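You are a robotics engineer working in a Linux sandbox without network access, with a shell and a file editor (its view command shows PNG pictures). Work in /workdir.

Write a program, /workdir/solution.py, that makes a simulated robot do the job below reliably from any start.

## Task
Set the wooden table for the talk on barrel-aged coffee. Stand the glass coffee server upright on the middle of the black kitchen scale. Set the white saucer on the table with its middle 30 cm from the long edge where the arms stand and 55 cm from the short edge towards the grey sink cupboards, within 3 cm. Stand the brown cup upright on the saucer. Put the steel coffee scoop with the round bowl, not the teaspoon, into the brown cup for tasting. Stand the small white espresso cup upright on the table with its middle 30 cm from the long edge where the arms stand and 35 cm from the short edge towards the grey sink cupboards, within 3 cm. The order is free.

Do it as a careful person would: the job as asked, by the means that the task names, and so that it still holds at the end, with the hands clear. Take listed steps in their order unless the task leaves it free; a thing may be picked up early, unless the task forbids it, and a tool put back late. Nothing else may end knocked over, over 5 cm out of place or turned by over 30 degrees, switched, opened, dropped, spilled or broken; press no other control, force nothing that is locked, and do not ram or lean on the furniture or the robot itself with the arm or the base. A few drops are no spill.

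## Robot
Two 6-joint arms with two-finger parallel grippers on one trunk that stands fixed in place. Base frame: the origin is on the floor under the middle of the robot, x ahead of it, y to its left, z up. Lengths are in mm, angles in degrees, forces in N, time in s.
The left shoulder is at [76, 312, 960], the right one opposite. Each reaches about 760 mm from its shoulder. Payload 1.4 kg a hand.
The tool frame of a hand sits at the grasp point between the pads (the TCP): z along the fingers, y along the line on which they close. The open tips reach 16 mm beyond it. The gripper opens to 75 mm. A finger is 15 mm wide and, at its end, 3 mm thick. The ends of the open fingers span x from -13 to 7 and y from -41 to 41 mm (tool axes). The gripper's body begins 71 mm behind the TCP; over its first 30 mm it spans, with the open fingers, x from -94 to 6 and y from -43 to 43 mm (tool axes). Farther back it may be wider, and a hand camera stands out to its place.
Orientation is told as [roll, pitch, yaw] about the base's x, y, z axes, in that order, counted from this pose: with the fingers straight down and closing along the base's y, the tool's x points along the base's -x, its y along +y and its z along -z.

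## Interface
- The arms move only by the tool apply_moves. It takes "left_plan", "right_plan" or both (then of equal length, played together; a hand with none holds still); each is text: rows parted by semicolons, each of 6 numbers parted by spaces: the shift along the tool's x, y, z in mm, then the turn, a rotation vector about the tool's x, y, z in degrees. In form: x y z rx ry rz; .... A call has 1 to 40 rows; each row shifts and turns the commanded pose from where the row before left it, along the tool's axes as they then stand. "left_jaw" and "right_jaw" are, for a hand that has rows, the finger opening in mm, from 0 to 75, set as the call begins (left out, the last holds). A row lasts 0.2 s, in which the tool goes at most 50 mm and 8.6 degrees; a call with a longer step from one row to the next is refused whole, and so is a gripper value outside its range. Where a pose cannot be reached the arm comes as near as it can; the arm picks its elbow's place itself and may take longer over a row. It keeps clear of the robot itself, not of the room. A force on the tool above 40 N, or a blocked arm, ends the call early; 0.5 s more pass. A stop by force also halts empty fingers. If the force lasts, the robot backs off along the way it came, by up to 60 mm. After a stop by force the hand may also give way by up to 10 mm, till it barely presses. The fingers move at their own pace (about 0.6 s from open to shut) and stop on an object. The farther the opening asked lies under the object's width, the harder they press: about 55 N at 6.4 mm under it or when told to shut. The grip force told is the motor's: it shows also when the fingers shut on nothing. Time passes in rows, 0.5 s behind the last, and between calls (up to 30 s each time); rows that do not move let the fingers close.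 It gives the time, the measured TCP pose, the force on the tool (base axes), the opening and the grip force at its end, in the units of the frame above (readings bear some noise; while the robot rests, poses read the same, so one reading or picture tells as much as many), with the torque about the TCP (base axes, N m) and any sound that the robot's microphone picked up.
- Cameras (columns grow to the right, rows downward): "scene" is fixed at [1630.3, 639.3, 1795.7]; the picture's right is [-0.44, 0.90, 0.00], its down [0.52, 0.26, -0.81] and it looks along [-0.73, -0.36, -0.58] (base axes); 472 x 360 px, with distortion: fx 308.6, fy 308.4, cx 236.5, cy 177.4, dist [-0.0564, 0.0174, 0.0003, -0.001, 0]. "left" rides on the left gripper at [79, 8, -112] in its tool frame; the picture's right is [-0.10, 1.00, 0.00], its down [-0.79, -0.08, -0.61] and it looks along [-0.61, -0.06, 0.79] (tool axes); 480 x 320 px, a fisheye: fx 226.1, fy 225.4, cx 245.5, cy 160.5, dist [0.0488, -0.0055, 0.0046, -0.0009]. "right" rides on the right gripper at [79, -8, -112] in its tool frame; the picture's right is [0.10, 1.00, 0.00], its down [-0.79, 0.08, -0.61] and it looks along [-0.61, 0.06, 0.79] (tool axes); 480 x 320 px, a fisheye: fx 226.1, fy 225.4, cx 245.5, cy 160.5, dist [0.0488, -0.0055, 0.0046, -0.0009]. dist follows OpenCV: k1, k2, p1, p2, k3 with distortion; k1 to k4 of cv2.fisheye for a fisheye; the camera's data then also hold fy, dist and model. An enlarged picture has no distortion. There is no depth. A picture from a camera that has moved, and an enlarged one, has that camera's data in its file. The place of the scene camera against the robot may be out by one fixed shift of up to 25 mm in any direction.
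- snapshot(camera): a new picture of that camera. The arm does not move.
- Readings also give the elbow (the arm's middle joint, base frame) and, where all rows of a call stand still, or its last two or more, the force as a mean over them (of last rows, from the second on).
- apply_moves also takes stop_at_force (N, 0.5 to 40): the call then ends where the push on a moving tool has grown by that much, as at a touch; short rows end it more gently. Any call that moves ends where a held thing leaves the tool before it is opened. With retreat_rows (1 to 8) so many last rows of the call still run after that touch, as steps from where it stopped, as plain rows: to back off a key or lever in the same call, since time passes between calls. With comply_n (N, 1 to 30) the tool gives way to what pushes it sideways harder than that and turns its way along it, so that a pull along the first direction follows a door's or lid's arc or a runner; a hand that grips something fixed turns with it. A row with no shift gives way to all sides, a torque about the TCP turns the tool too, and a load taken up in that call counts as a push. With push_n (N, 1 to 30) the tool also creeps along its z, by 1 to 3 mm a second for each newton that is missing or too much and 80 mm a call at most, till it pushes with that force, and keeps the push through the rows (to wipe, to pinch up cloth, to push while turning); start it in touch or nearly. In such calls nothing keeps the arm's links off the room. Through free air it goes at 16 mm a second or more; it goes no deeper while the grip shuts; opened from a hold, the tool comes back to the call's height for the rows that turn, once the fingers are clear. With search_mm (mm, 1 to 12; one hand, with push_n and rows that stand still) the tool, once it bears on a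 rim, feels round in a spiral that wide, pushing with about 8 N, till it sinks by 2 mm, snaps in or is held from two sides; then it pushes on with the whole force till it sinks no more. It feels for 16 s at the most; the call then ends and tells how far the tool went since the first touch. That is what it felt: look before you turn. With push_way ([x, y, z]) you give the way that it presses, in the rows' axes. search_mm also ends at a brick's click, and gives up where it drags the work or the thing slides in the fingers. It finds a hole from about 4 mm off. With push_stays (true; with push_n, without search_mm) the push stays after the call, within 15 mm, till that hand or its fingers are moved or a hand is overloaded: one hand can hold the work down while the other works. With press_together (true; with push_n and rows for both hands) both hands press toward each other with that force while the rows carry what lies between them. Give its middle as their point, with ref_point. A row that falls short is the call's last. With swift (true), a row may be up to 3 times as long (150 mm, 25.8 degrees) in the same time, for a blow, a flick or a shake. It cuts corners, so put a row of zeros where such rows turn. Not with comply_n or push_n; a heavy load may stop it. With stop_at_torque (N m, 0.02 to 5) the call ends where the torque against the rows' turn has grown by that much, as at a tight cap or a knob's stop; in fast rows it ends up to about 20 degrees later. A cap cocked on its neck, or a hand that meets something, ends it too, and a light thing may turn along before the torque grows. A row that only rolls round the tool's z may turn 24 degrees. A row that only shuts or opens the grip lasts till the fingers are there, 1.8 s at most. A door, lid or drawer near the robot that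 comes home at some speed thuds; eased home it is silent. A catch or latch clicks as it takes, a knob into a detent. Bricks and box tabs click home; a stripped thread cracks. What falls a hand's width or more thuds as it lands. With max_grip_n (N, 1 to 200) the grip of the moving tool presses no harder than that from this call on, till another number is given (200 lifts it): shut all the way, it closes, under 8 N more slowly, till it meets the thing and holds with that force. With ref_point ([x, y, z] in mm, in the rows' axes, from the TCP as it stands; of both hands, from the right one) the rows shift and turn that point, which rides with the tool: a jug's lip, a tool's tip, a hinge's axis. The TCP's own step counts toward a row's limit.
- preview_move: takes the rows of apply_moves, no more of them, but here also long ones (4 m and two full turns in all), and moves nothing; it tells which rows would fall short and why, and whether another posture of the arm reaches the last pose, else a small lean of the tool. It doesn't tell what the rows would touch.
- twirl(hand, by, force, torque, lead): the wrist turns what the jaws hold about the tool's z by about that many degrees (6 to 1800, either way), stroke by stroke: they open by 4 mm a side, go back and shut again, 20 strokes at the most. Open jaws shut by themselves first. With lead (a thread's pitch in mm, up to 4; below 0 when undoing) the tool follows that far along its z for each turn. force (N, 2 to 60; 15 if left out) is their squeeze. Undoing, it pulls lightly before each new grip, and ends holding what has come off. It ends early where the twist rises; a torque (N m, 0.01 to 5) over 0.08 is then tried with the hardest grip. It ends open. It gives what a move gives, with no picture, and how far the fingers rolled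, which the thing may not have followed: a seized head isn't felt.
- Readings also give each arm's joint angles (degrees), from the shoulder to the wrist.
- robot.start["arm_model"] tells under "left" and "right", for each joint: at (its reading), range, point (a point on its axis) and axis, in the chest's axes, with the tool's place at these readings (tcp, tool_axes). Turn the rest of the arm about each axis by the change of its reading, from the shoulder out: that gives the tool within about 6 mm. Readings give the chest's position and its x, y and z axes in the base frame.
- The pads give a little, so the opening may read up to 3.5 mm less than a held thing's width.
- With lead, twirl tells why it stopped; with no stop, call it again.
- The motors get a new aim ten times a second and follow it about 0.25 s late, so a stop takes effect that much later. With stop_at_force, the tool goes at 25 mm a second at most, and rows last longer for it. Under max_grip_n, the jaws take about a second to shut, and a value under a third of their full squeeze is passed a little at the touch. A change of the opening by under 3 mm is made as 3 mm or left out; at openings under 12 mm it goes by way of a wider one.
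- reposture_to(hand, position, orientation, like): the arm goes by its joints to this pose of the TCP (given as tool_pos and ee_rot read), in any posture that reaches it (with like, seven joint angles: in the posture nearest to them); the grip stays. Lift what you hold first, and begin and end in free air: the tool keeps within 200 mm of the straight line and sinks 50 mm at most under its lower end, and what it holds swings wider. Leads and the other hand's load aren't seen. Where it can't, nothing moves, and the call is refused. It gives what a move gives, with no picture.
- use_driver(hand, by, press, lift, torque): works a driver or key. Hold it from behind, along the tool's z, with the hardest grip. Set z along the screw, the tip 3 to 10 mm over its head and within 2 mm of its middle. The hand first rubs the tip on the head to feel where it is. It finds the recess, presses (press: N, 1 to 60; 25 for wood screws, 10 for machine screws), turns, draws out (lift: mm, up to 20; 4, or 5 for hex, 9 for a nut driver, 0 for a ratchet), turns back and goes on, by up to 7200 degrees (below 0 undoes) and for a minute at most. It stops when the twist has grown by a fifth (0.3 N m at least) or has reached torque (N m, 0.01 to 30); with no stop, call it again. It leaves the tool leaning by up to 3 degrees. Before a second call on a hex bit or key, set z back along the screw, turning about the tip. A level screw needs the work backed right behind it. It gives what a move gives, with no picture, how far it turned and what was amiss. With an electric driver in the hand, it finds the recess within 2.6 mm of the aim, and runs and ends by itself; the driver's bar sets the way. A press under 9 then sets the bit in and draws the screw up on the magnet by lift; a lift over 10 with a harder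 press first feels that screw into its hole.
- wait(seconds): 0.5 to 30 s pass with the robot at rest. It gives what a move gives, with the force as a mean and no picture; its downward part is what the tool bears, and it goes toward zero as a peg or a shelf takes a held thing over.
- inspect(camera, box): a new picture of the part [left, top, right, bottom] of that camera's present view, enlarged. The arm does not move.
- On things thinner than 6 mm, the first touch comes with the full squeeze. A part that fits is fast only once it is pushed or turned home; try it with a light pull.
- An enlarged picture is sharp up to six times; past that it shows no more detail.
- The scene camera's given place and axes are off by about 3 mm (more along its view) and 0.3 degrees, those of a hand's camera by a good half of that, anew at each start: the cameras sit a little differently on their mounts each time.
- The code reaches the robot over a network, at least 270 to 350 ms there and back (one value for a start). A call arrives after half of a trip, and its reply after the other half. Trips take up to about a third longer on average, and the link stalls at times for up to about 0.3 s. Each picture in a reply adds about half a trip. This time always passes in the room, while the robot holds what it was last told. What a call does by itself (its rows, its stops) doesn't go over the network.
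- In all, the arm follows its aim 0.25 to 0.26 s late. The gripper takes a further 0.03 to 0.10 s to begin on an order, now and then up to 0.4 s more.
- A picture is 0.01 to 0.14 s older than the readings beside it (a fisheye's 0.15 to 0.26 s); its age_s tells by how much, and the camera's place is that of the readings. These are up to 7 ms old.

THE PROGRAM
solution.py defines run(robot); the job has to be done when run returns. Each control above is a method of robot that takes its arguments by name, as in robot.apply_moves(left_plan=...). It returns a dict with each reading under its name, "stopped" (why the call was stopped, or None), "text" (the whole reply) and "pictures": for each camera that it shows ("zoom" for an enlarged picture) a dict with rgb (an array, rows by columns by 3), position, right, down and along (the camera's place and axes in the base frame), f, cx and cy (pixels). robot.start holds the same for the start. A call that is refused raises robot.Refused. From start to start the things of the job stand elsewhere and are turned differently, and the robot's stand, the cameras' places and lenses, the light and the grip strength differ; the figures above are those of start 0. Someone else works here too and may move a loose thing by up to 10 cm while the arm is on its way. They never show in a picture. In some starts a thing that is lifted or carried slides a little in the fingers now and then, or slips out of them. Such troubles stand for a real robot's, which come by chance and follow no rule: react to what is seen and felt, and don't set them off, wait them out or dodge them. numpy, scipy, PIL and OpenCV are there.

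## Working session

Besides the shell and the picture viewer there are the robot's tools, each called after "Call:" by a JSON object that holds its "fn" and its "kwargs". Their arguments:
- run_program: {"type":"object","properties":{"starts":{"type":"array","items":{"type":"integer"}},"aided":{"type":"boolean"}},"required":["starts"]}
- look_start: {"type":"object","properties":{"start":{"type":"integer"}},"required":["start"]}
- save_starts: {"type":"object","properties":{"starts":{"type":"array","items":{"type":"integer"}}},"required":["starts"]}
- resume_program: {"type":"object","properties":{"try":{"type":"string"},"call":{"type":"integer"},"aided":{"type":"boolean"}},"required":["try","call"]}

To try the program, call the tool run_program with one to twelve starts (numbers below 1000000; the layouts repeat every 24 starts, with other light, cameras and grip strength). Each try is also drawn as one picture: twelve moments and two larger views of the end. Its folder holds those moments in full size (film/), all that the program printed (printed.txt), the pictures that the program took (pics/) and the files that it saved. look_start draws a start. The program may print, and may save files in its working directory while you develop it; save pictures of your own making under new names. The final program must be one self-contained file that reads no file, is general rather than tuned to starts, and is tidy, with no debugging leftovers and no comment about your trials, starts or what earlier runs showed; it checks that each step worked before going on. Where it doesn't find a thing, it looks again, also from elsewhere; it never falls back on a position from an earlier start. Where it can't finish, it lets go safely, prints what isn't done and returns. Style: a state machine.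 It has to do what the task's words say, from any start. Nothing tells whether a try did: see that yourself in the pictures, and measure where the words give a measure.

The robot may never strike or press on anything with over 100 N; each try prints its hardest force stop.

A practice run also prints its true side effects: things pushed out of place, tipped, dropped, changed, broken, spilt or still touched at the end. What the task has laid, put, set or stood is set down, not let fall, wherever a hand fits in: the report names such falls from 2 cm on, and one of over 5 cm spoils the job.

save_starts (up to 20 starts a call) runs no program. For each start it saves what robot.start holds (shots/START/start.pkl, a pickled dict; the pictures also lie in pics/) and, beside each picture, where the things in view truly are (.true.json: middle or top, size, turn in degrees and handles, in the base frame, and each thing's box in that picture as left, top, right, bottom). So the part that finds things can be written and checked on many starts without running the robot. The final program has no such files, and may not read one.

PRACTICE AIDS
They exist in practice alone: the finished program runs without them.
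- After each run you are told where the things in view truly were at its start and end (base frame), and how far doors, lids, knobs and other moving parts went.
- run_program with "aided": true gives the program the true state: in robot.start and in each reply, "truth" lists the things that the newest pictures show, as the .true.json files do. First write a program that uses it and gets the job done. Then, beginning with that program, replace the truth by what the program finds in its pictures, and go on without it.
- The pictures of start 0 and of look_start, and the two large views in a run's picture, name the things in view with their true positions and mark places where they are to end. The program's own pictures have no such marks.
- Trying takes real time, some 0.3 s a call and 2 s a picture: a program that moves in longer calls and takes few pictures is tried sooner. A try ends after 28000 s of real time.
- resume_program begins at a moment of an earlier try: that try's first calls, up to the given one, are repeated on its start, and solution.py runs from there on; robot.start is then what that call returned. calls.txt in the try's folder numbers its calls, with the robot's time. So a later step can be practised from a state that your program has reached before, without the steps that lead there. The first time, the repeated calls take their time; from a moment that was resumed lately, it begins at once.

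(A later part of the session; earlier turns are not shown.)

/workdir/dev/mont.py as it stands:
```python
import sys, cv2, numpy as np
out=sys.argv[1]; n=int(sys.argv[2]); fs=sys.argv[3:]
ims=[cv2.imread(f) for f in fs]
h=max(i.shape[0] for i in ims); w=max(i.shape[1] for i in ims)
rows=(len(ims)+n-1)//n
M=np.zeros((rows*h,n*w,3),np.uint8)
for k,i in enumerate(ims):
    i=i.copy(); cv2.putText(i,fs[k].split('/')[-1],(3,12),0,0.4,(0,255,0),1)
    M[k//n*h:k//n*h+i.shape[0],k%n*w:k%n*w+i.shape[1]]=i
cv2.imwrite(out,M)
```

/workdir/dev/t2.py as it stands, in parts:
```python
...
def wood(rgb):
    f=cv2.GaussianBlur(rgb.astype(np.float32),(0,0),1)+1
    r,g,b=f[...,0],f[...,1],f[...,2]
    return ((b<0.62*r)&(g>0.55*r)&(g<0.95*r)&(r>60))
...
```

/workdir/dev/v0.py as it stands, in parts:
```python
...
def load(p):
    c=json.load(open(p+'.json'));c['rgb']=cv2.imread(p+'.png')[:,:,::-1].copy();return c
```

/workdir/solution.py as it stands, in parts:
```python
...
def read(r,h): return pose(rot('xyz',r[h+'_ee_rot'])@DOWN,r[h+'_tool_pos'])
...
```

```bash
cd /workdir; mkdir -p src; cat > src/00_head.py <<'E'
"""Set the table for the coffee talk.

The work is done in the table frame: x, y as in the robot's base frame, z above the table top,
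in mm and degrees.  The scene camera is fitted to the table's edges and maps the wood grain.
The hand cameras find their true place on that map, which corrects the soft arms' readings.
A state machine then moves one thing at a time and checks each step by sight and by feel.
"""
import itertools
from dataclasses import dataclass, field

import cv2
import numpy as np
from scipy.spatial.transform import Rotation

TABLE_HEIGHT = 900.0
TABLE_SIZE = np.array([1000.0, 1200.0])
TABLE_THICKNESS = 40.0
HANDS = ("left", "right")


# ---------------------------------------------------------------- geometry

def shift(x=0.0, y=0.0, z=0.0):
    """Translation as a 4x4 pose; arrays give a stack of poses."""
    x, y, z = np.broadcast_arrays(x, y, z)
    pose = np.tile(np.eye(4), x.shape + (1, 1))
    pose[..., 0, 3], pose[..., 1, 3], pose[..., 2, 3] = x, y, z
    return pose


def turn(axis, degrees):
    """Rotation about "x", "y" or "z" as a 4x4 pose; an array gives a stack of poses."""
    angle = np.radians(degrees)
    i, j = {"x": (1, 2), "y": (2, 0), "z": (0, 1)}[axis]
    pose = np.tile(np.eye(4), np.shape(angle) + (1, 1))
    pose[..., i, i] = pose[..., j, j] = np.cos(angle)
    pose[..., j, i] = np.sin(angle)
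    pose[..., i, j] = -np.sin(angle)
    return pose


def apply(pose, points):
    """Points (m, 3) under a pose or a stack of poses."""
    return points @ np.swapaxes(pose[..., :3, :3], -1, -2) + pose[..., None, :3, 3]


def nudge(pose, change):
    """The pose shifted by change[:3] and turned about itself by change[3:], in table axes."""
    change = np.asarray(change, float)
    moved = np.array(np.broadcast_to(pose, change.shape[:-1] + (4, 4)))
    moved[..., :3, :3] = Rotation.from_rotvec(change[..., 3:], degrees=True).as_matrix() @ pose[:3, :3]
    moved[..., :3, 3] += change[..., :3]
    return moved


def difference(start, end):
    """The change with which nudge() leads from start to end."""
    spin = Rotation.from_matrix(end[..., :3, :3] @ np.swapaxes(start[..., :3, :3], -1, -2))
    return np.concatenate([end[..., :3, 3] - start[..., :3, 3], spin.as_rotvec(degrees=True)], -1)


def norm(vectors):
    return np.linalg.norm(vectors, axis=-1)


def wrap(degrees):
    return (degrees + 180.0) % 360.0 - 180.0


def heading(vector):
    return np.degrees(np.arctan2(vector[..., 1], vector[..., 0]))


def grid(*axes):
    """All combinations of the values, one flat array for each axis."""
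    return [values.ravel() for values in np.meshgrid(*axes, indexing="ij")]


def ring(radius, height, angles):
    angles = np.radians(angles)
    return np.stack([radius * np.cos(angles), radius * np.sin(angles), np.full(len(angles), height)], -1)


DOWN = turn("y", 180.0)


E
cat > src/10_arm.py <<'E'
# ---------------------------------------------------------------- the arms

UPPER_ARM, FOREARM, FOREARM_RISE, WRIST = 264.0, 245.0, 60.0, 74.0
TOOL_OFFSET = np.array([44.0, 0.0, 166.3])
JOINT_LOW = np.array([-148.0, -88.0, -88.0, -88.0, -88.0, -118.0])
JOINT_HIGH = np.array([148.0, 118.0, 85.0, 88.0, 88.0, 118.0])
STRETCHED = -76.2


def link_frames(side, joints):
    """Frames of shoulder, elbow, wrist pitch, wrist yaw and tool; side is 1 left, -1 right."""
    q = np.moveaxis(joints, -1, 0)
    shoulder = shift(60.0, 300.0 * side, 960.0 - TABLE_HEIGHT) @ turn("z", q[0]) @ shift(20.0) @ turn("y", q[1])
    elbow = shoulder @ shift(z=UPPER_ARM) @ turn("y", q[2])
    pitch = elbow @ shift(FOREARM, 0.0, FOREARM_RISE) @ turn("y", q[3])
    yaw = pitch @ shift(WRIST) @ turn("z", q[4])
    tool = yaw @ turn("x", q[5]) @ turn("y", 90.0) @ shift(*TOOL_OFFSET)
    return shoulder, elbow, pitch, yaw, tool


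def solve_joints(side, tool):
    """Joint angles for tool poses, NaN where the arm is too short."""
    wrist = tool[..., :3, 3] - tool[..., :3, :3] @ TOOL_OFFSET - [60.0, 300.0 * side, 960.0 - TABLE_HEIGHT]
    swing = heading(wrist)
    rest = turn("z", -swing) @ tool @ turn("y", -90.0)
    pitch = np.arctan2(-rest[..., 2, 0], rest[..., 0, 0])
    yaw = np.arcsin(np.clip(rest[..., 1, 0], -1.0, 1.0))
    roll = np.arctan2(-rest[..., 1, 2], rest[..., 1, 1])
    out = norm(wrist[..., :2]) - 20.0 - WRIST * np.cos(pitch)
    up = wrist[..., 2] + WRIST * np.sin(pitch)
    span, lower = np.hypot(out, up), np.hypot(FOREARM, FOREARM_RISE)
    with np.errstate(invalid="ignore"):
        lean = np.arctan2(out, up) - np.arccos((UPPER_ARM ** 2 + span ** 2 - lower ** 2) / (2 * UPPER_ARM * span))
    slope = np.arctan2(FOREARM_RISE, FOREARM) - np.arctan2(up - UPPER_ARM * np.cos(lean), out - UPPER_ARM * np.sin(lean))
    return np.stack([swing, *np.degrees([lean, slope - lean, pitch - slope, yaw, roll])], -1)


class Arm:
    """One arm: its readings, its commanded pose, and how its true pose differs from the readings."""

    def __init__(self, robot, hand):
        self.hand = hand
        self.side = 1.0 if hand == "left" else -1.0
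        self.take_readings(robot.start)
        self.command = self.read_pose
        self.aim = self.joints
        self.bias = np.zeros(6)
        self.mount = np.linalg.inv(self.read_pose) @ camera_pose(robot.start["pictures"][hand])
        self.error = np.zeros(9)
        self.doubt = np.diag(np.array([1.0, 1.0, 1.0, 3.0, 3.0, 4.0, 15.0, 15.0, 5.0]) ** 2)
        self.located = False

    def take_readings(self, reply):
        roll, pitch, yaw = reply[f"{self.hand}_ee_rot"]
        place = np.array(reply[f"{self.hand}_tool_pos"]) - [0.0, 0.0, TABLE_HEIGHT]
        self.read_pose = shift(*place) @ turn("z", yaw) @ turn("y", pitch) @ turn("x", roll) @ DOWN
        q, side = reply[f"{self.hand}_joint angles"], self.side
        self.joints = np.array([-side * q[0], q[1], q[3] - 90.0, q[4], side * (90.0 - q[5]), -side * q[6]])
        self.joints[4:] *= -side * side * np.array([1.0, -1.0])
        self.gap = reply[f"{self.hand}_finger_gap"]

    def frames(self, joints, error=None):
        """True link frames at these joint readings."""
        error = self.error if error is None else error
        return [shift(*error[6:]) @ frame for frame in link_frames(self.side, joints + error[:6])]

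    def pose(self, joints=None):
        return self.frames(self.joints if joints is None else joints)[-1]

    def solve(self, pose):
        """Joint readings at which the tool truly has this pose."""
        return solve_joints(self.side, shift(*-self.error[6:]) @ pose) - self.error[:6]

    def learn(self, joints, camera, information):
        """Kalman update of the joint and base errors from a measured pose of the hand camera."""
        self.doubt = self.doubt + np.diag(np.array([0.25, 0.3, 0.3, 0.6, 0.5, 0.5, 0.7, 0.7, 0.7]) ** 2)
        before, known = self.error.copy(), np.linalg.inv(self.doubt)
        for _ in range(3):
            poses = np.array([self.frames(joints, self.error + step)[-1] @ self.mount
                              for step in np.vstack([np.zeros(9), 0.1 * np.eye(9)])])
            slope = difference(poses[0], poses[1:]).T / 0.1
            self.doubt = np.linalg.inv(known + slope.T @ information @ slope)
            miss = difference(poses[0], camera) + slope @ (self.error - before)
            self.error = before + self.doubt @ slope.T @ information @ miss
        self.located = True

    def rows(self, path):
        """Rows for apply_moves through these joint angles, and the commanded poses they lead to."""
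        rows, poses = [], [self.command]
        for pose in link_frames(self.side, path)[-1]:
            step = np.round(difference(np.eye(4), np.linalg.inv(poses[-1]) @ pose), 2)
            rows.append(" ".join(f"{value:.2f}" for value in step))
            poses.append(poses[-1] @ nudge(np.eye(4), step))
        return ";".join(rows), np.array(poses)

    def adopt_stop(self, poses):
        """After a stop the commanded pose lies on the rows' line, as far along as the tool got."""
        line = np.concatenate([nudge(a, np.linspace(0, 1, 20)[:, None] * difference(a, b))
                               for a, b in zip(poses, poses[1:])])
        self.command = line[np.argmin(norm(difference(line, self.read_pose) * [1, 1, 1, 2, 2, 2]))]
        self.aim = self.joints
        self.bias = np.zeros(6)


def pace(side, waypoints, step):
    """Joint angles for each row along the waypoints, at most step mm apart, easing in and out."""
    if len(waypoints) < 2:
        return waypoints
    knots = np.arange(len(waypoints))
    fine = np.linspace(0, knots[-1], 24 * knots[-1] + 1)
    joints = np.stack([np.interp(fine, knots, values) for values in waypoints.T], -1)
    poses = link_frames(side, joints)[-1]
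    change = difference(poses[:-1], poses[1:])
    length = np.r_[0.0, np.cumsum(np.maximum(norm(change[:, :3]), 5.7 * norm(change[:, 3:])) + 1e-6)]
    speeds = np.ones(1)
    while speeds.sum() * step < length[-1]:
        count = np.arange(len(speeds) + 1)
        speeds = np.minimum(1.0, 0.4 * (1 + np.minimum(count, count[::-1])))
    along = np.cumsum(speeds) / speeds.sum() * length[-1]
    return np.stack([np.interp(along, length, values) for values in joints.T], -1)


E
python3 - <<'E'
import re
s=open('/workdir/src/10_arm.py').read()
s=s.replace('''side * (90.0 - q[5]), -side * q[6]])
        self.joints[4:] *= -side * side * np.array([1.0, -1.0])
''','''side * (q[5] - 90.0), -side * q[6]])
''')
open('/workdir/src/10_arm.py','w').write(s)
E
cat > src/20_pics.py <<'E'
# ---------------------------------------------------------------- pictures and the table

def camera_pose(shot):
    pose = shift(*(np.array(shot["position"]) - [0.0, 0.0, TABLE_HEIGHT]))
    pose[:3, :3] = Rotation.from_matrix(np.array([shot["right"], shot["down"], shot["along"]]).T).as_matrix()
    return pose


def blur(image, width):
    return cv2.GaussianBlur(image, (0, 0), width)


def band_pass(image, mask, fine, coarse):
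    """Detail between two blur widths, from the masked pixels alone."""
    weight = mask.astype(np.float32)
    low = [blur(image * weight, width) / (blur(weight, width) + 1e-4) for width in (fine, coarse)]
    return (low[0] - low[1]) * weight


def shrink(mask, pixels):
    return cv2.erode(mask.astype(np.uint8), np.ones((2 * pixels + 1,) * 2), borderValue=0) > 0


class Picture:
    """A picture with its camera's pose, split into the channels that the searches use."""

    def __init__(self, shot, pose):
        self.shot, self.pose = shot, pose
        red, green, blue = np.moveaxis(blur(shot["rgb"].astype(np.float32), 0.7), -1, 0)
        warmth = (red - blue) / (red + blue + 20.0)
        warm = (warmth > 0.18) & (green > 0.55 * red) & (green < 0.97 * red) & (red > 50.0)
        usual = np.median(warmth[warm]) if warm.sum() > 500 else 0.45
        self.wood = shrink(warm & (warmth > 0.55 * usual), 2)
        self.channels = {
            "plain": 1.0 - warmth / usual,
            "light": np.log(0.3 * red + 0.7 * green + 8.0),
            "white": np.log(blue + 15.0),
        }
        self.channels["dark"] = -self.channels["light"]
        self.visible = np.ones(red.shape, np.float32)

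    def project(self, points, pose=None):
        pose = self.pose if pose is None else pose
        x, y, z = np.moveaxis(((points - pose[:3, 3]) @ pose[:3, :3]).astype(np.float32), -1, 0)
        shot, radius = self.shot, np.hypot(x, y) + 1e-6
        if shot.get("model") == "fisheye":
            angle = np.minimum(np.arctan2(radius, z), 1.5)
            scale = angle * np.polyval(np.r_[shot["dist"][::-1], 1.0], angle ** 2) / radius
        else:
            scale = 1.0 / np.maximum(z, 1.0)
            if "dist" in shot:
                scale = scale * np.polyval(np.r_[shot["dist"][1::-1], 1.0], np.minimum(radius * scale, 1.5) ** 2)
        return np.stack([shot["cx"] + shot["f"] * x * scale,
                         shot["cy"] + shot.get("fy", shot["f"]) * y * scale], -1).astype(np.float32)

    @staticmethod
    def sample(image, pixels):
        """Values of the image at an (n, m, 2) array of pixels, zero outside it."""
        return cv2.remap(image.astype(np.float32, copy=False), pixels, None, cv2.INTER_LINEAR)

    def hide(self, corners):
        """Leave the outline of a convex body out of all searches."""
        edges = np.linspace(corners[:, None], corners[None], 8).reshape(-1, 3)
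        hull = cv2.convexHull(np.clip(self.project(edges), -2000, 2000).astype(np.int32))
        cv2.fillConvexPoly(self.visible, hull, 0.0)
        cv2.polylines(self.visible, [hull], True, 0.0, 5)


class Table:
    """The table top: where its edges are, and a map of its grain as the scene camera sees it."""

    CELL = 2.0

    def __init__(self, overview):
        self.camera = overview.pose
        self.corner = self.rough_corner(overview)
        self.fit_edges([overview], 40.0)

    @staticmethod
    def rough_corner(picture):
        """The corner with the least x and y, as the best fit of the top's outline to the wood."""
        cell, origin, border = 10.0, np.array([0.0, -1400.0]), 5
        x, y = np.meshgrid(np.arange(0.0, 1800.0, cell), np.arange(0.0, 2800.0, cell), indexing="ij")
        pixels = picture.project(np.stack([x + origin[0], y + origin[1], 0 * x], -1))
        votes = picture.sample(2.0 * picture.wood - 1.0, pixels)
        outline = np.pad(np.ones((TABLE_SIZE / cell).astype(int), np.float32), border, constant_values=-1.0)
        fit = cv2.matchTemplate(votes, outline, cv2.TM_CCORR)
        return origin + (np.array(np.unravel_index(fit.argmax(), fit.shape)) + border) * cell

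    def outline(self):
        """Points of the table's outline as the scene camera sees it, and their outward directions."""
        points, normals = [], []
        for axis, far in itertools.product((0, 1), (0, 1)):
            normal = np.eye(3)[axis] * (2 * far - 1)
            edge = np.zeros((60, 3))
            edge[:, axis] = self.corner[axis] + far * TABLE_SIZE[axis]
            edge[:, 1 - axis] = self.corner[1 - axis] + np.linspace(0.06, 0.94, 60) * TABLE_SIZE[1 - axis]
            edge[:, 2] = -TABLE_THICKNESS if (self.camera[:3, 3] - edge[0]) @ normal > 0 else 0.0
            points.append(edge)
            normals.append(np.tile(normal, (60, 1)))
        return np.concatenate(points), np.concatenate(normals)

    def fit_edges(self, pictures, reach):
        """Correct the scene camera's height and axes, and the table's place, by the table's outline."""
        given = camera_pose(pictures[0].shot)
        sureness = np.diag(1.0 / np.array([200.0, 200.0, 20.0, 0.3, 0.3, 1.0]) ** 2)
        for reach in (reach, 12.0, 8.0):
            slopes, misses, weights = [], [], []
            points, normals = self.outline()
            offsets = np.arange(-reach - 6.0, reach + 6.1, 0.5)
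            for picture in pictures:
                pixels = picture.project(points[:, None] + offsets[:, None] * normals[:, None], self.camera)
                profile = picture.sample(picture.channels["plain"], pixels)
                step = cv2.blur(np.gradient(blur(profile, 1.0), axis=1), (5, 1))[:, 12:-12]
                best = step.argmax(1) + 12
                rows = np.arange(len(points))
                good = picture.sample(picture.visible, pixels).min(1) > 0.99
                good &= (profile[rows, best + 12] - profile[rows, best - 12] > 0.3) & (profile[rows, best - 12] < 0.45)
                ray = points - self.camera[:3, 3]
                slope = normals - np.outer((normals * ray).sum(1) / ray[:, 2], [0.0, 0.0, 1.0])
                slopes.append(np.hstack([slope, np.radians(np.cross(ray, slope))])[good])
                misses.append(-offsets[best][good])
                weights.append(np.full(good.sum(), min(1.0, picture.shot["f"] / 1000.0) ** 2))
            slope, miss, weight = np.concatenate(slopes), np.concatenate(misses), np.concatenate(weights)
            change = np.zeros(6)
            for width in (20.0, 10.0, 5.0, 3.0, 2.0, 1.5, 1.5):
                trusted = slope.T * weight / (1.0 + ((miss - slope @ change) / width) ** 2) ** 2
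                change = np.linalg.solve(trusted @ slope + sureness,
                                         trusted @ miss - sureness @ difference(given, self.camera))
            self.corner = self.corner - change[:2]
            self.camera = nudge(self.camera, np.r_[0.0, 0.0, change[2:]])
        for picture in pictures:
            picture.pose = self.camera

    def point(self, from_long_edge, from_short_edge):
        """Measured from the edge where the arms stand and the edge at their right, by the sink."""
        return self.corner + [from_long_edge, from_short_edge]

    def margin(self, points):
        """How far points lie inside the table's edges."""
        inside = points[..., :2] - self.corner
        return np.minimum(inside, TABLE_SIZE - inside).min(-1)

    def start_map(self):
        x, y = np.meshgrid(*[np.arange(6.0, size - 5.0, self.CELL) for size in TABLE_SIZE], indexing="ij")
        self.cells = np.stack([x + self.corner[0], y + self.corner[1], 0 * x], -1)
        self.grain = np.zeros(x.shape, np.float32)
        self.mapped = np.zeros(x.shape, np.float32)

    @staticmethod
    def from_above(picture, cells, pose=None):
        """Brightness of the table at these cells, and where the picture shows bare wood."""
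        pixels = picture.project(cells, pose)
        return picture.sample(picture.channels["light"], pixels), picture.sample(picture.wood, pixels) > 0.99

    def add_to_map(self, picture):
        light, bare = self.from_above(picture, self.cells)
        self.mapped += bare
        self.grain += (band_pass(light, bare, 0.3, 12.0) - self.grain) * bare / np.maximum(self.mapped, 1.0)

    def locate(self, picture, wide):
        """True pose of a hand camera and its information matrix, by the grain; None if unsure."""
        eye = picture.pose[:3, 3]
        near = norm(self.cells[..., :2] - eye[:2]) < np.clip(2.3 * eye[2], 240.0, 450.0)
        if near.sum() < 2000:
            return None
        window = np.ix_(near.any(1), near.any(0))
        cells, grain, near = self.cells[window], self.grain[window], near[window]
        usable = near & (self.mapped[window] > 0)
        fits = [self.align(picture, pose, cells, grain, usable)
                for pose in self.guesses(picture, cells, grain, usable, wide)]
        match, pose, information = max(fits, key=lambda fit: fit[0])
        return (pose, information) if match > 0.6 else None

    def guesses(self, picture, cells, grain, usable, wide):
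        """The camera poses near the expected one whose view correlates best with the map."""
        turns, pad = ((-6.0, -3.0, 0.0, 3.0, 6.0), 12) if wide else ((-2.0, 0.0, 2.0), 3)
        known = np.pad(np.clip(band_pass(grain, usable, 2.0, 10.0)[::2, ::2], -0.06, 0.06), pad)
        found = []
        for spin in itertools.product(turns, repeat=3):
            light, bare = self.from_above(picture, cells[::2, ::2], nudge(picture.pose, (0.0, 0.0, 0.0) + spin))
            seen = np.clip(band_pass(light, bare, 1.0, 5.0), -0.06, 0.06)
            energy = cv2.matchTemplate(known ** 2, bare.astype(np.float32), cv2.TM_CCORR).clip(0.0) + 0.01
            match = cv2.matchTemplate(known, seen, cv2.TM_CCORR) / np.sqrt(energy * ((seen ** 2).sum() + 0.01))
            offset = (np.array(np.unravel_index(match.argmax(), match.shape)) - pad) * 2 * self.CELL
            found.append((match.max(), np.r_[offset, 0.0, spin]))
        found.sort(key=lambda guess: -guess[0])
        return [nudge(picture.pose, change) for _, change in found[:3 if wide else 2]]

    def align(self, picture, pose, cells, grain, usable):
        """Gauss-Newton fit of the camera pose to the map: correlation, pose, information matrix."""
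        sureness = np.diag(1.0 / np.array([15.0, 15.0, 10.0, 4.0, 4.0, 4.0]) ** 2)
        for fine, coarse in [(3.0, 12.0)] * 4 + [(1.2, 8.0)] * 8:
            light, bare = self.from_above(picture, cells, pose)
            inner = shrink(bare & usable, 2)
            if inner.sum() < 1000:
                return 0.0, pose, None
            seen, known = (band_pass(image, bare & usable, fine, coarse) for image in (light, grain))
            seen *= np.median(abs(known[inner])) / (np.median(abs(seen[inner])) + 1e-6)
            along_x, along_y = (slope[inner] for slope in np.gradient((seen + known) / 2, self.CELL))
            seen, known, ray = seen[inner], known[inner], cells[inner] - pose[:3, 3]
            slope = np.stack([along_x, along_y, -(along_x * ray[:, 0] + along_y * ray[:, 1]) / ray[:, 2]], -1)
            slope = np.hstack([slope, np.radians(np.cross(ray, slope))])
            noise = 1.5 * np.median(abs(seen - known)) + 1e-4
            weight = 1.0 / (1.0 + ((seen - known) / (2 * noise)) ** 2) / (25.0 * (noise * fine) ** 2)
            information = (slope.T * weight) @ slope
            pull = (slope.T * weight) @ (seen - known) + sureness @ difference(pose, picture.pose)
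            pose = nudge(pose, 1.3 * np.linalg.solve(information + sureness, pull))
        match = (weight * seen) @ known / np.sqrt((weight * seen) @ seen * ((weight * known) @ known) + 1e-9)
        return match, pose, information


E
cat > src/40_rig.py <<'E'
# ---------------------------------------------------------------- the robot's controls

class Interrupted(Exception):
    """A move was stopped, or a check on the way failed."""


class Rig:
    """Moves the arms and takes pictures whose poses are known in the table frame."""

    def __init__(self, robot):
        self.robot = robot
        self.arms = [Arm(robot, hand) for hand in HANDS]
        self.overview = None
        self.table = None

    def move(self, paths, step=44.0, jaw=None, bias=None, **options):
        """Take arms through lists of joint angles together; bias is added on top by the end."""
        rows = {}
        for arm, path in paths.items():
            waypoints = np.vstack([arm.aim, path])
            final = arm.bias if bias is None else bias
            rows[arm] = pace(arm.side, waypoints + np.linspace(arm.bias, final, len(waypoints)), step)
            arm.aim, arm.bias = waypoints[-1], final
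        for first in range(0, max(len(joints) for joints in rows.values()), 40):
            count = min(40, max(len(joints) for joints in rows.values()) - first)
            poses = {}
            for arm, joints in rows.items():
                part = joints[np.minimum(first + np.arange(count), len(joints) - 1)]
                options[f"{arm.hand}_plan"], poses[arm] = arm.rows(part)
                if jaw is not None:
                    options[f"{arm.hand}_jaw"] = float(jaw)
            reply = self.robot.apply_moves(**options)
            for arm in self.arms:
                arm.take_readings(reply)
            for arm in rows:
                if reply["stopped"]:
                    arm.adopt_stop(poses[arm])
                else:
                    arm.command = poses[arm][-1]
            if reply["stopped"]:
                raise Interrupted(reply["stopped"])

    def find_table(self):
        """Fit the scene camera to the table and map the grain; returns the pictures of the top."""
        shot = self.robot.snapshot(camera="scene")["pictures"]["scene"]
        self.overview = Picture(shot, camera_pose(shot))
        self.table = Table(self.overview)
        pictures = self.scan()
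        self.table.fit_edges([self.overview] + pictures, 15.0)
        self.table.start_map()
        for picture in pictures:
            self.table.add_to_map(picture)
        return pictures

    def enlarge(self, low, high):
        """An enlarged scene picture of the box between two pixels."""
        height, width = self.overview.visible.shape
        size = np.minimum(np.ceil(high - low), [width, height])
        low = np.clip(np.floor(low), 0, [width, height] - size)
        reply = self.robot.inspect(camera="scene", box=[int(value) for value in (*low, *(low + size))])
        return Picture(reply["pictures"]["zoom"], self.table.camera)

    def scan(self):
        """Enlarged scene pictures that cover the part of the table within the arms' reach."""
        x, y = grid(np.arange(-30.0, 640.0, 30.0), np.arange(-30.0, TABLE_SIZE[1] + 31.0, 30.0))
        pixels = self.overview.project(np.stack([x + self.table.corner[0], y + self.table.corner[1], 0 * x], -1))
        height, width = self.overview.visible.shape
        pixels = pixels[((pixels > 0) & (pixels < [width, height])).all(1)]
        size = np.array([width, height]) * np.clip(self.overview.shot["f"] / 1100.0, 0.2, 0.34)
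        pictures = []
        while len(pixels) > 6:
            top = pixels[:, 1].min()
            low = np.array([pixels[pixels[:, 1] < top + size[1] - 12, 0].min(), top]) - 4
            pictures.append(self.enlarge(low, low + size))
            pixels = pixels[~((pixels > low) & (pixels < low + size - 8)).all(1)]
        return pictures

    def look(self, arm):
        """A picture of the hand camera, which also corrects what is known of the arm's true pose."""
        shot = self.robot.snapshot(camera=arm.hand)["pictures"][arm.hand]
        joints = solve_joints(arm.side, camera_pose(shot) @ np.linalg.inv(arm.mount))
        picture = Picture(shot, arm.pose(joints) @ arm.mount)
        fit = self.table.locate(picture, wide=not arm.located)
        if fit is not None:
            arm.learn(joints, *fit)
            picture.pose = arm.pose(joints) @ arm.mount
        picture.located = fit is not None
        return picture


E
cat > dev/x4.py <<'E'
def run(robot):
    import pickle
    rig=Rig(robot);L,R=rig.arms
    def rise(arm):
        p=arm.pose();w=[arm.solve(shift(z=dz)@p) for dz in np.linspace(0,max(0,125-p[2,3]),4)[1:]]
        return np.array(w+[w[-1]-[0,20,0,0,0,0]])
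    rig.move({a:np.vstack([rise(a),[75*a.side,-30,30,50,0,0]]) for a in rig.arms})
    pics=rig.find_table()
    out={'over':rig.overview.shot,'tiles':[p.shot for p in pics],'hands':[],'start':robot.start}
    print(rig.table.corner,difference(camera_pose(rig.overview.shot),rig.table.camera).round(2),len(pics))
    for az in((10,38),(-38,-10)):
        rig.move({a:np.array([[z,-8,-4,78,0,0.]]) for a,z in zip(rig.arms,az)})
        for a in rig.arms:
            p=rig.look(a);out['hands'].append((a.hand,p.shot,a.gap));print(a.hand,p.located,a.error.round(1))
    pickle.dump(out,open('survey.pkl','wb'))
E
cat src/00_head.py src/10_arm.py src/20_pics.py src/40_rig.py dev/x4.py > solution.py
cat > dev/t5.py <<'E'
import sys;sys.path.insert(0,'.')
from solution import *
import pickle,json
np.set_printoptions(precision=1,suppress=True,linewidth=170)
for s in range(24):
    d=pickle.load(open(f'shots/{s}/start.pkl','rb'))
    class R: start=d
    arms=[Arm(R,h) for h in HANDS]
    t=[t for t in json.load(open(f'shots/{s}/pics/000_scene.true.json'))['things'] if t['name']=='tasting table'][0]
    sh=d['pictures']['scene'];T=Table(Picture(sh,camera_pose(sh)))
    print(s,[np.abs(difference(a.read_pose,a.pose())).max().round(1) for a in arms],[np.abs(a.solve(a.read_pose)-a.joints).max().round(1) for a in arms],T.corner+[500,600]-t['top'][:2],difference(camera_pose(sh),T.camera))
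print(arms[0].pose(np.array([10,-8,-4,78,0,0.])),arms[0].mount)
E
python3 dev/t5.py
```

```text
0 [np.float64(0.3), np.float64(0.3)] [np.float64(0.1), np.float64(0.1)] [0.2 3. ] [  0.    0.  -14.6   0.1  -0.4   0. ]
1 [np.float64(0.3), np.float64(0.2)] [np.float64(0.1), np.float64(0.1)] [ 5.2 -8.8] [  0.    0.  -21.   -0.2  -0.3   0.3]
2 [np.float64(0.3), np.float64(0.2)] [np.float64(0.1), np.float64(0.0)] [ 13.5 -20.5] [  0.    0.  -24.3  -0.3  -0.1  -0.2]
3 [np.float64(0.2), np.float64(0.3)] [np.float64(0.1), np.float64(0.1)] [ 19.8 -13.8] [  0.    0.  -24.9  -0.2  -0.3   0.2]
4 [np.float64(0.5), np.float64(0.1)] [np.float64(0.1), np.float64(0.1)] [ -1.2 -16.1] [  0.    0.  -20.5  -0.   -0.    0.1]
5 [np.float64(0.4), np.float64(0.5)] [np.float64(0.1), np.float64(0.1)] [ 15.8 -10.8] [  0.    0.  -28.6  -0.1  -0.4   0.1]
6 [np.float64(0.3), np.float64(0.3)] [np.float64(0.1), np.float64(0.1)] [-4.7  8.6] [  0.    0.  -11.6  -0.1   0.3  -0.1]
7 [np.float64(0.4), np.float64(0.4)] [np.float64(0.1), np.float64(0.1)] [ -8.8 -12.1] [  0.    0.  -14.1   0.1   0.1   0.2]
8 [np.float64(0.3), np.float64(0.4)] [np.float64(0.0), np.float64(0.1)] [ 9.8 15.5] [  0.    0.  -25.5   0.   -0.1  -0.2]
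9 [np.float64(0.3), np.float64(0.3)] [np.float64(0.1), np.float64(0.1)] [ -4.3 -10.7] [  0.    0.  -33.2  -0.1  -0.1  -0.1]
10 [np.float64(0.1), np.float64(0.2)] [np.float64(0.0), np.float64(0.0)] [-7.6  8.8] [  0.    0.  -27.9   0.    0.3  -0.4]
11 [np.float64(0.3), np.float64(0.2)] [np.float64(0.1), np.float64(0.1)] [-1.   6.8] [ 0.   0.   3.2  0.   0.1 -0. ]
12 [np.float64(0.2), np.float64(0.1)] [np.float64(0.1), np.float64(0.1)] [-2.5 -5.5] [  0.    0.  -11.1  -0.4  -0.   -0. ]
13 [np.float64(0.4), np.float64(0.3)] [np.float64(0.1), np.float64(0.1)] [-17.6  20.7] [  0.    0.  -19.9   0.1   0.5  -0.2]
14 [np.float64(0.2), np.float64(0.2)] [np.float64(0.0), np.float64(0.0)] [ 7.  14.5] [  0.    0.  -24.5   0.2   0.2  -0.1]
15 [np.float64(0.3), np.float64(0.2)] [np.float64(0.1), np.float64(0.1)] [-1.7 -2.3] [  0.    0.  -25.9  -0.2   0.1  -0. ]
16 [np.float64(0.3), np.float64(0.3)] [np.float64(0.1), np.float64(0.1)] [ 0.3 -8.7] [  0.    0.  -27.5  -0.1   0.   -0.1]
17 [np.float64(0.1), np.float64(0.2)] [np.float64(0.1), np.float64(0.1)] [16.1  9. ] [  0.    0.  -24.4  -0.   -0.7  -0.1]
18 [np.float64(0.3), np.float64(0.3)] [np.float64(0.1), np.float64(0.1)] [ 20.1 -13. ] [  0.    0.  -21.1   0.2  -0.2  -0.2]
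19 [np.float64(0.2), np.float64(0.0)] [np.float64(0.1), np.float64(0.1)] [ -1.7 -14.5] [  0.    0.  -13.   -0.3   0.1   0.2]
20 [np.float64(0.1), np.float64(0.1)] [np.float64(0.1), np.float64(0.1)] [-1.3  3.1] [  0.    0.  -32.    0.3   0.2   0. ]
21 [np.float64(0.3), np.float64(0.3)] [np.float64(0.1), np.float64(0.1)] [  6.7 -11.4] [  0.    0.  -30.7  -0.3  -0.2  -0.1]
22 [np.float64(0.5), np.float64(0.5)] [np.float64(0.1), np.float64(0.1)] [-3.4 -2.7] [  0.    0.  -23.3  -0.2  -0.2  -0.3]
23 [np.float64(0.2), np.float64(0.2)] [np.float64(0.1), np.float64(0.0)] [ 3.9 -3.7] [  0.    0.  -19.3  -0.4  -0.3  -0.2]
[[ -0.9  -0.2   0.4 323.9]
 [ -0.2   1.    0.1 346.5]
 [ -0.4   0.   -0.9 193.6]
 [  0.    0.    0.    1. ]] [[  -0.1   -0.8   -0.6   78.5]
 [   1.    -0.1   -0.1    7.8]
 [   0.    -0.6    0.8 -112.4]
 [   0.     0.     0.     1. ]]
```

Call:
{"fn": "run_program", "kwargs": {"starts": [0,1,2,7,10,13,15,17]}}

```text
start 0: the program ran to its end; ended at 12 s after 16 calls; force stops 0; side effects: none; picture: runs/007_start0/film.png
truly, at the start (base frame, mm): coffee server middle [457.0, 378.0, 960.0], turned 91.0 degrees; kitchen scale pan top [638.0, 556.0, 918.0], turned -90.0 degrees; saucer middle [687.0, 304.0, 910.0], turned -152.0 degrees; tasting table top [800.0, 325.0, 900.0], turned -90.0 degrees; coffee cup middle [384.0, 213.0, 929.0], turned -113.0 degrees; espresso cup middle [467.0, 3.0, 922.0], turned 54.0 degrees; coffee scoop middle [392.0, 571.0, 912.0], turned -85.0 degrees; server lid middle [457.0, 389.0, 1017.0], turned 91.0 degrees; kitchen scale middle [620.0, 556.0, 909.0], turned -90.0 degrees
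truly, at the end (base frame, mm): coffee server middle [457.0, 378.0, 960.0], turned 91.0 degrees; kitchen scale pan top [638.0, 556.0, 918.0], turned -90.0 degrees; saucer middle [687.0, 304.0, 910.0], turned -152.0 degrees; tasting table top [800.0, 325.0, 900.0], turned -90.0 degrees; coffee cup middle [384.0, 213.0, 929.0], turned -113.0 degrees; espresso cup middle [467.0, 3.0, 922.0], turned 54.0 degrees; coffee scoop middle [392.0, 571.0, 912.0], turned -85.0 degrees; server lid middle [457.0, 389.0, 1017.0], turned 91.0 degrees
truly, parts that move: kitchen scale tare button slides from 0 (shut) to 2 (open) mm: -0 at the start, -0 to -0 on the way, -0 at the end
[ 297.69201456 -277.31057316] [  0.     0.   -13.36  -0.21  -0.09   0.12] 8
left True [ 0.  -0.3 -0.1 -2.6 -0.7  0.7 -9.5  2.6 -1.6]
right True [-0.1  0.5  0.3 -0.5  1.3  1.1  4.6 -2.9 -1.8]
left True [  0.1  -0.4  -0.   -2.8  -0.9   0.7 -10.2   3.3  -2.1]
right True [ 0.1  0.5  0.3 -0.6  1.5  0.9  4.5 -2.5 -2. ]

start 1: the program ran to its end; ended at 19 s after 15 calls; force stops 0; side effects: none; picture: runs/007_start1/film.png
truly, at the start (base frame, mm): coffee server middle [442.0, 1.0, 960.0], turned -90.0 degrees; kitchen scale pan top [630.0, 170.0, 918.0], turned -90.0 degrees; saucer middle [649.0, -47.0, 910.0], turned -43.0 degrees; tasting table top [850.0, -125.0, 900.0], turned -90.0 degrees; coffee cup middle [397.0, -186.0, 929.0], turned -96.0 degrees; espresso cup middle [432.0, -486.0, 922.0], turned -56.0 degrees; coffee scoop middle [437.0, 299.0, 912.0], turned 77.0 degrees; kitchen scale tare button middle [526.0, 115.0, 919.0], slid to -0.0 (shut 0.0, open 2.0); kitchen scale middle [612.0, 170.0, 909.0], turned -90.0 degrees; server lid middle [442.0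, -10.0, 1017.0], turned -90.0 degrees
truly, at the end (base frame, mm): coffee server middle [442.0, 1.0, 960.0], turned -90.0 degrees; kitchen scale pan top [630.0, 170.0, 918.0], turned -90.0 degrees; saucer middle [649.0, -47.0, 910.0], turned -43.0 degrees; tasting table top [850.0, -125.0, 900.0], turned -90.0 degrees; coffee cup middle [397.0, -186.0, 929.0], turned -96.0 degrees; espresso cup middle [432.0, -486.0, 922.0], turned -56.0 degrees; coffee scoop middle [437.0, 299.0, 912.0], turned 77.0 degrees; server lid middle [442.0, -10.0, 1017.0], turned -90.0 degrees; kitchen scale middle [612.0, 170.0, 909.0], turned -90.0 degrees
truly, parts that move: kitchen scale tare button slides from 0 (shut) to 2 (open) mm: -0 at the start, -0 to -0 on the way, -0 at the end
[ 350.62505786 -728.01487637] [  0.     0.   -13.66  -0.2   -0.02   0.36] 7
left True [ 0.   0.5  0.3  2.   1.  -1.5 10.9 -4.   0.1]
right True [ 0.2  0.3  0.2 -0.9 -1.9  0.5 -6.6 15.2 -1.8]
left True [-0.2  0.8  0.7  1.4  2.4 -1.4 10.2 -3.2 -1.3]
right True [ -0.1   2.4  -0.1  -3.4   0.    0.1 -17.7   4.3   3.8]

start 2: the program ran to its end; ended at 19 s after 14 calls; force stops 0; side effects: none; picture: runs/007_start2/film.png
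truly, at the start (base frame, mm): coffee server middle [387.0, 324.0, 960.0], turned -2.0 degrees; kitchen scale pan top [638.0, 484.0, 918.0], turned -90.0 degrees; saucer middle [680.0, 216.0, 910.0], turned -156.0 degrees; tasting table top [800.0, 225.0, 900.0], turned -90.0 degrees; coffee cup middle [368.0, 149.0, 929.0], turned 64.0 degrees; espresso cup middle [509.0, -73.0, 922.0], turned -95.0 degrees; coffee scoop middle [423.0, 648.0, 912.0], turned 124.0 degrees; server lid middle [398.0, 324.0, 1017.0], turned -2.0 degrees; kitchen scale tare button middle [534.0, 429.0, 919.0], slid to -0.0 (shut 0.0, open 2.0)
truly, at the end (base frame, mm): coffee server middle [387.0, 324.0, 960.0], turned -2.0 degrees; kitchen scale pan top [638.0, 484.0, 918.0], turned -90.0 degrees; saucer middle [680.0, 216.0, 910.0], turned -156.0 degrees; tasting table top [800.0, 225.0, 900.0], turned -90.0 degrees; coffee cup middle [368.0, 149.0, 929.0], turned 64.0 degrees; espresso cup middle [509.0, -73.0, 922.0], turned -95.0 degrees; coffee scoop middle [423.0, 648.0, 912.0], turned 124.0 degrees; server lid middle [398.0, 324.0, 1017.0], turned -2.0 degrees
truly, parts that move: kitchen scale tare button slides from 0 (shut) to 2 (open) mm: -0 at the start, -0 to -0 on the way, -0 at the end
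[ 312.83484225 -387.06331051] [  0.     0.   -19.61  -0.1    0.06  -0.17] 6
left True [ -0.3   0.1  -0.1  -0.6   1.6   1.5  10.8 -14.1   0.6]
right True [ -0.5   0.4   0.2   2.3   1.4   0.7  20.8 -15.1   0.8]
left True [  0.   -0.5  -0.9   1.4   2.    1.6  11.8 -15.    3.2]
right True [ -0.5  -0.6   0.3   2.9   2.    0.9  24.9 -11.3  -1.8]

start 7: the program ran to its end; ended at 20 s after 17 calls; force stops 0; side effects: none; picture: runs/007_start7/film.png
truly, at the start (base frame, mm): coffee server middle [525.0, -143.0, 960.0], turned 1.0 degrees; kitchen scale pan top [738.0, 89.0, 918.0], turned -90.0 degrees; saucer middle [827.0, -166.0, 910.0], turned -78.0 degrees; tasting table top [900.0, -175.0, 900.0], turned -90.0 degrees; coffee cup middle [526.0, -296.0, 929.0], turned -5.0 degrees; espresso cup middle [538.0, -520.0, 922.0], turned -104.0 degrees; coffee scoop middle [443.0, 81.0, 912.0], turned 58.0 degrees; server lid middle [536.0, -143.0, 1017.0], turned 1.0 degrees; kitchen scale tare button middle [634.0, 34.0, 919.0], slid to -0.0 (shut 0.0, open 2.0)
truly, at the end (base frame, mm): coffee server middle [525.0, -143.0, 960.0], turned 1.0 degrees; kitchen scale pan top [738.0, 89.0, 918.0], turned -90.0 degrees; saucer middle [827.0, -166.0, 910.0], turned -78.0 degrees; tasting table top [900.0, -175.0, 900.0], turned -90.0 degrees; coffee cup middle [526.0, -296.0, 929.0], turned -5.0 degrees; espresso cup middle [538.0, -520.0, 922.0], turned -104.0 degrees; coffee scoop middle [443.0, 81.0, 912.0], turned 58.0 degrees; server lid middle [536.0, -143.0, 1017.0], turned 1.0 degrees
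truly, parts that move: kitchen scale tare button slides from 0 (shut) to 2 (open) mm: -0 at the start, -0 to -0 on the way, -0 at the end
[ 402.3143023  -786.33908829] [ 0.    0.   -7.01  0.03 -0.22  0.04] 9
left True [ -0.3  -0.   -0.   -0.3   0.2   1.9   1.5 -11.5  -0. ]
right True [ -0.2  -0.1   0.3  -2.8   0.3   0.5  -7.9 -14.8  -4.7]
left True [  0.2  -0.2   0.3  -0.5   0.6   3.    3.6 -13.1  -2.2]
right True [ 0.1 -1.3  0.2 -1.3 -0.   1.2 -0.7 -7.6 -6.1]

start 10: the program ran to its end; ended at 20 s after 15 calls; force stops 0; side effects: none; picture: runs/007_start10/film.png
truly, at the start (base frame, mm): coffee server middle [426.0, 101.0, 960.0], turned -90.0 degrees; kitchen scale pan top [614.0, 270.0, 918.0], turned -90.0 degrees; saucer middle [729.0, 95.0, 910.0], turned -93.0 degrees; tasting table top [850.0, -25.0, 900.0], turned -90.0 degrees; coffee cup middle [421.0, -132.0, 929.0], turned -176.0 degrees; espresso cup middle [500.0, -401.0, 922.0], turned -91.0 degrees; coffee scoop middle [425.0, 363.0, 912.0], turned 64.0 degrees; server lid middle [426.0, 90.0, 1017.0], turned -90.0 degrees; kitchen scale middle [596.0, 270.0, 909.0], turned -90.0 degrees
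truly, at the end (base frame, mm): coffee server middle [426.0, 101.0, 960.0], turned -90.0 degrees; kitchen scale pan top [614.0, 270.0, 918.0], turned -90.0 degrees; saucer middle [729.0, 95.0, 910.0], turned -93.0 degrees; tasting table top [850.0, -25.0, 900.0], turned -90.0 degrees; coffee cup middle [421.0, -132.0, 929.0], turned -176.0 degrees; espresso cup middle [500.0, -401.0, 922.0], turned -91.0 degrees; coffee scoop middle [425.0, 363.0, 912.0], turned 64.0 degrees; server lid middle [426.0, 90.0, 1017.0], turned -90.0 degrees; kitchen scale tare button middle [510.0, 215.0, 919.0], slid to -0.0 (shut 0.0, open 2.0); kitchen scale middle [596.0, 270.0, 909.0], turned -90.0 degrees
truly, parts that move: kitchen scale tare button slides from 0 (shut) to 2 (open) mm: -0 at the start, -0 to -0 on the way, -0 at the end
[ 350.34608594 -608.7152516 ] [ 0.    0.    4.47  0.61  0.35 -0.27] 7
left True [ 0.1 -0.3 -0.2 -1.  -0.4  2.5 -7.  12.1  0. ]
right True [  0.5  -0.2   0.2  -4.5   0.2  -3.2 -19.4   3.2  -5.1]
left True [-0.1 -1.1  0.  -0.7  0.   2.7 -2.2 14.3 -2.8]
right True [ 1.  -2.1  0.3 -2.4  0.3 -2.  -9.1 10.1 -9.3]

start 13: the program ran to its end; ended at 17 s after 13 calls; force stops 0; side effects: none; picture: runs/007_start13/film.png
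truly, at the start (base frame, mm): coffee server middle [496.0, 257.0, 960.0], turned 14.0 degrees; kitchen scale pan top [722.0, 470.0, 918.0], turned -90.0 degrees; saucer middle [726.0, 275.0, 910.0], turned 179.0 degrees; tasting table top [850.0, 175.0, 900.0], turned -90.0 degrees; coffee cup middle [440.0, 92.0, 929.0], turned 72.0 degrees; espresso cup middle [638.0, -149.0, 922.0], turned -125.0 degrees; coffee scoop middle [403.0, 510.0, 912.0], turned 137.0 degrees; server lid middle [507.0, 260.0, 1017.0], turned 14.0 degrees; kitchen scale tare button middle [618.0, 415.0, 919.0], slid to -0.0 (shut 0.0, open 2.0); kitchen scale middle [704.0, 470.0, 909.0], turned -90.0 degrees
truly, at the end (base frame, mm): coffee server middle [496.0, 257.0, 960.0], turned 14.0 degrees; kitchen scale pan top [722.0, 470.0, 918.0], turned -90.0 degrees; saucer middle [726.0, 275.0, 910.0], turned 179.0 degrees; tasting table top [850.0, 175.0, 900.0], turned -90.0 degrees; coffee cup middle [440.0, 92.0, 929.0], turned 72.0 degrees; espresso cup middle [638.0, -149.0, 922.0], turned -125.0 degrees; coffee scoop middle [403.0, 510.0, 912.0], turned 137.0 degrees; server lid middle [507.0, 260.0, 1017.0], turned 14.0 degrees
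truly, parts that move: kitchen scale tare button slides from 0 (shut) to 2 (open) mm: -0 at the start, -0 to -0 on the way, -0 at the end
[ 348.36711923 -408.86887253] [  0.     0.   -14.36   0.06   0.11  -0.1 ] 5
left True [-0.   0.7  0.4  3.2  1.6  3.3 11.9  6.1  0.7]
right True [ 0.3  0.3  0.3 -1.7 -0.9  0.3 -8.4 16.5 -2.9]
left True [-1.2  1.1  1.1  2.3  3.1  2.6 10.1 10.6 -0.7]
right True [ 0.3 -0.2  0.4 -1.4 -0.2  0.3 -6.2 18.7 -4.4]

start 15: the program ran to its end; ended at 18 s after 14 calls; force stops 0; side effects: none; picture: runs/007_start15/film.png
truly, at the start (base frame, mm): coffee server middle [370.0, 268.0, 960.0], turned -29.0 degrees; kitchen scale pan top [610.0, 420.0, 918.0], turned -90.0 degrees; saucer middle [683.0, 179.0, 910.0], turned 0.0 degrees; tasting table top [800.0, 125.0, 900.0], turned -90.0 degrees; coffee cup middle [391.0, 53.0, 929.0], turned 139.0 degrees; espresso cup middle [362.0, -257.0, 922.0], turned 108.0 degrees; coffee scoop middle [371.0, 502.0, 912.0], turned -120.0 degrees; server lid middle [380.0, 263.0, 1017.0], turned -29.0 degrees; kitchen scale tare button middle [506.0, 365.0, 919.0], slid to -0.0 (shut 0.0, open 2.0); kitchen scale middle [592.0, 420.0, 909.0], turned -90.0 degrees
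truly, at the end (base frame, mm): coffee server middle [370.0, 268.0, 960.0], turned -29.0 degrees; kitchen scale pan top [610.0, 420.0, 918.0], turned -90.0 degrees; saucer middle [683.0, 179.0, 910.0], turned 0.0 degrees; tasting table top [800.0, 125.0, 900.0], turned -90.0 degrees; coffee cup middle [391.0, 53.0, 929.0], turned 139.0 degrees; espresso cup middle [362.0, -257.0, 922.0], turned 108.0 degrees; coffee scoop middle [371.0, 502.0, 912.0], turned -120.0 degrees; server lid middle [380.0, 263.0, 1017.0], turned -29.0 degrees; kitchen scale tare button middle [506.0, 365.0, 919.0], slid to -0.0 (shut 0.0, open 2.0)
truly, parts that move: kitchen scale tare button slides from 0 (shut) to 2 (open) mm: -0 at the start, -0 to -0 on the way, -0 at the end
[ 311.32778841 -482.38120626] [  0.     0.   -28.43  -0.51  -0.29   0.16] 6
left True [ 0.2 -0.2 -0.1 -3.2 -1.1 -3.4 -1.   2.4 -1.4]
right True [-0.2  0.3  0.2  0.7  1.6  0.9 13.8 -5.3 -0.1]
left True [-0.3  0.2 -0.  -4.  -0.2 -3.7 -3.9  3.6 -0.9]
right True [-0.4 -0.5  0.3  1.1  1.9  0.7 17.  -1.5 -2.5]

start 17: the program ran to its end; ended at 18 s after 15 calls; force stops 0; side effects: none; picture: runs/007_start17/film.png
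truly, at the start (base frame, mm): coffee server middle [450.0, 421.0, 960.0], turned -90.0 degrees; kitchen scale pan top [638.0, 590.0, 918.0], turned -90.0 degrees; saucer middle [746.0, 347.0, 910.0], turned 37.0 degrees; tasting table top [800.0, 225.0, 900.0], turned -90.0 degrees; coffee cup middle [395.0, 207.0, 929.0], turned -69.0 degrees; espresso cup middle [345.0, 4.0, 922.0], turned -74.0 degrees; coffee scoop middle [390.0, 576.0, 912.0], turned 46.0 degrees; server lid middle [450.0, 410.0, 1017.0], turned -90.0 degrees
truly, at the end (base frame, mm): coffee server middle [450.0, 421.0, 960.0], turned -90.0 degrees; kitchen scale pan top [638.0, 590.0, 918.0], turned -90.0 degrees; saucer middle [746.0, 347.0, 910.0], turned 37.0 degrees; tasting table top [800.0, 225.0, 900.0], turned -90.0 degrees; coffee cup middle [395.0, 207.0, 929.0], turned -69.0 degrees; espresso cup middle [345.0, 4.0, 922.0], turned -74.0 degrees; coffee scoop middle [390.0, 576.0, 912.0], turned 46.0 degrees; server lid middle [450.0, 410.0, 1017.0], turned -90.0 degrees
truly, parts that move: kitchen scale tare button slides from 0 (shut) to 2 (open) mm: -0 at the start, -0 to -0 on the way, -0 at the end
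[ 313.5024101  -366.34302435] [  0.     0.   -20.95  -0.17  -0.42  -0.11] 7
left True [-0.   0.1 -0.2 -1.1  1.7  3.   9.4  5.4  0.8]
right True [ 0.2  0.6  0.   1.2 -0.  -3.7 18.3 14.9  1.9]
left True [-0.5  0.7 -0.4 -1.3  2.8  2.4  4.6  6.   3.2]
right True [-0.1 -0.   0.2  1.1  0.7 -4.  20.  18.3 -0.5]
```

```bash
cd /workdir; python3 dev/mont.py dev/m.png 4 $(for s in 1 10 15 17; do ls runs/007_start$s/pics/*.png | grep -v -e 000_ -e zoom -e scene; done); python3 -c "
import cv2
i=cv2.imread('dev/m.png');cv2.imwrite('dev/m.png',cv2.resize(i,None,fx=.8,fy=.8,interpolation=cv2.INTER_AREA))"
```

```text
(no output)
```

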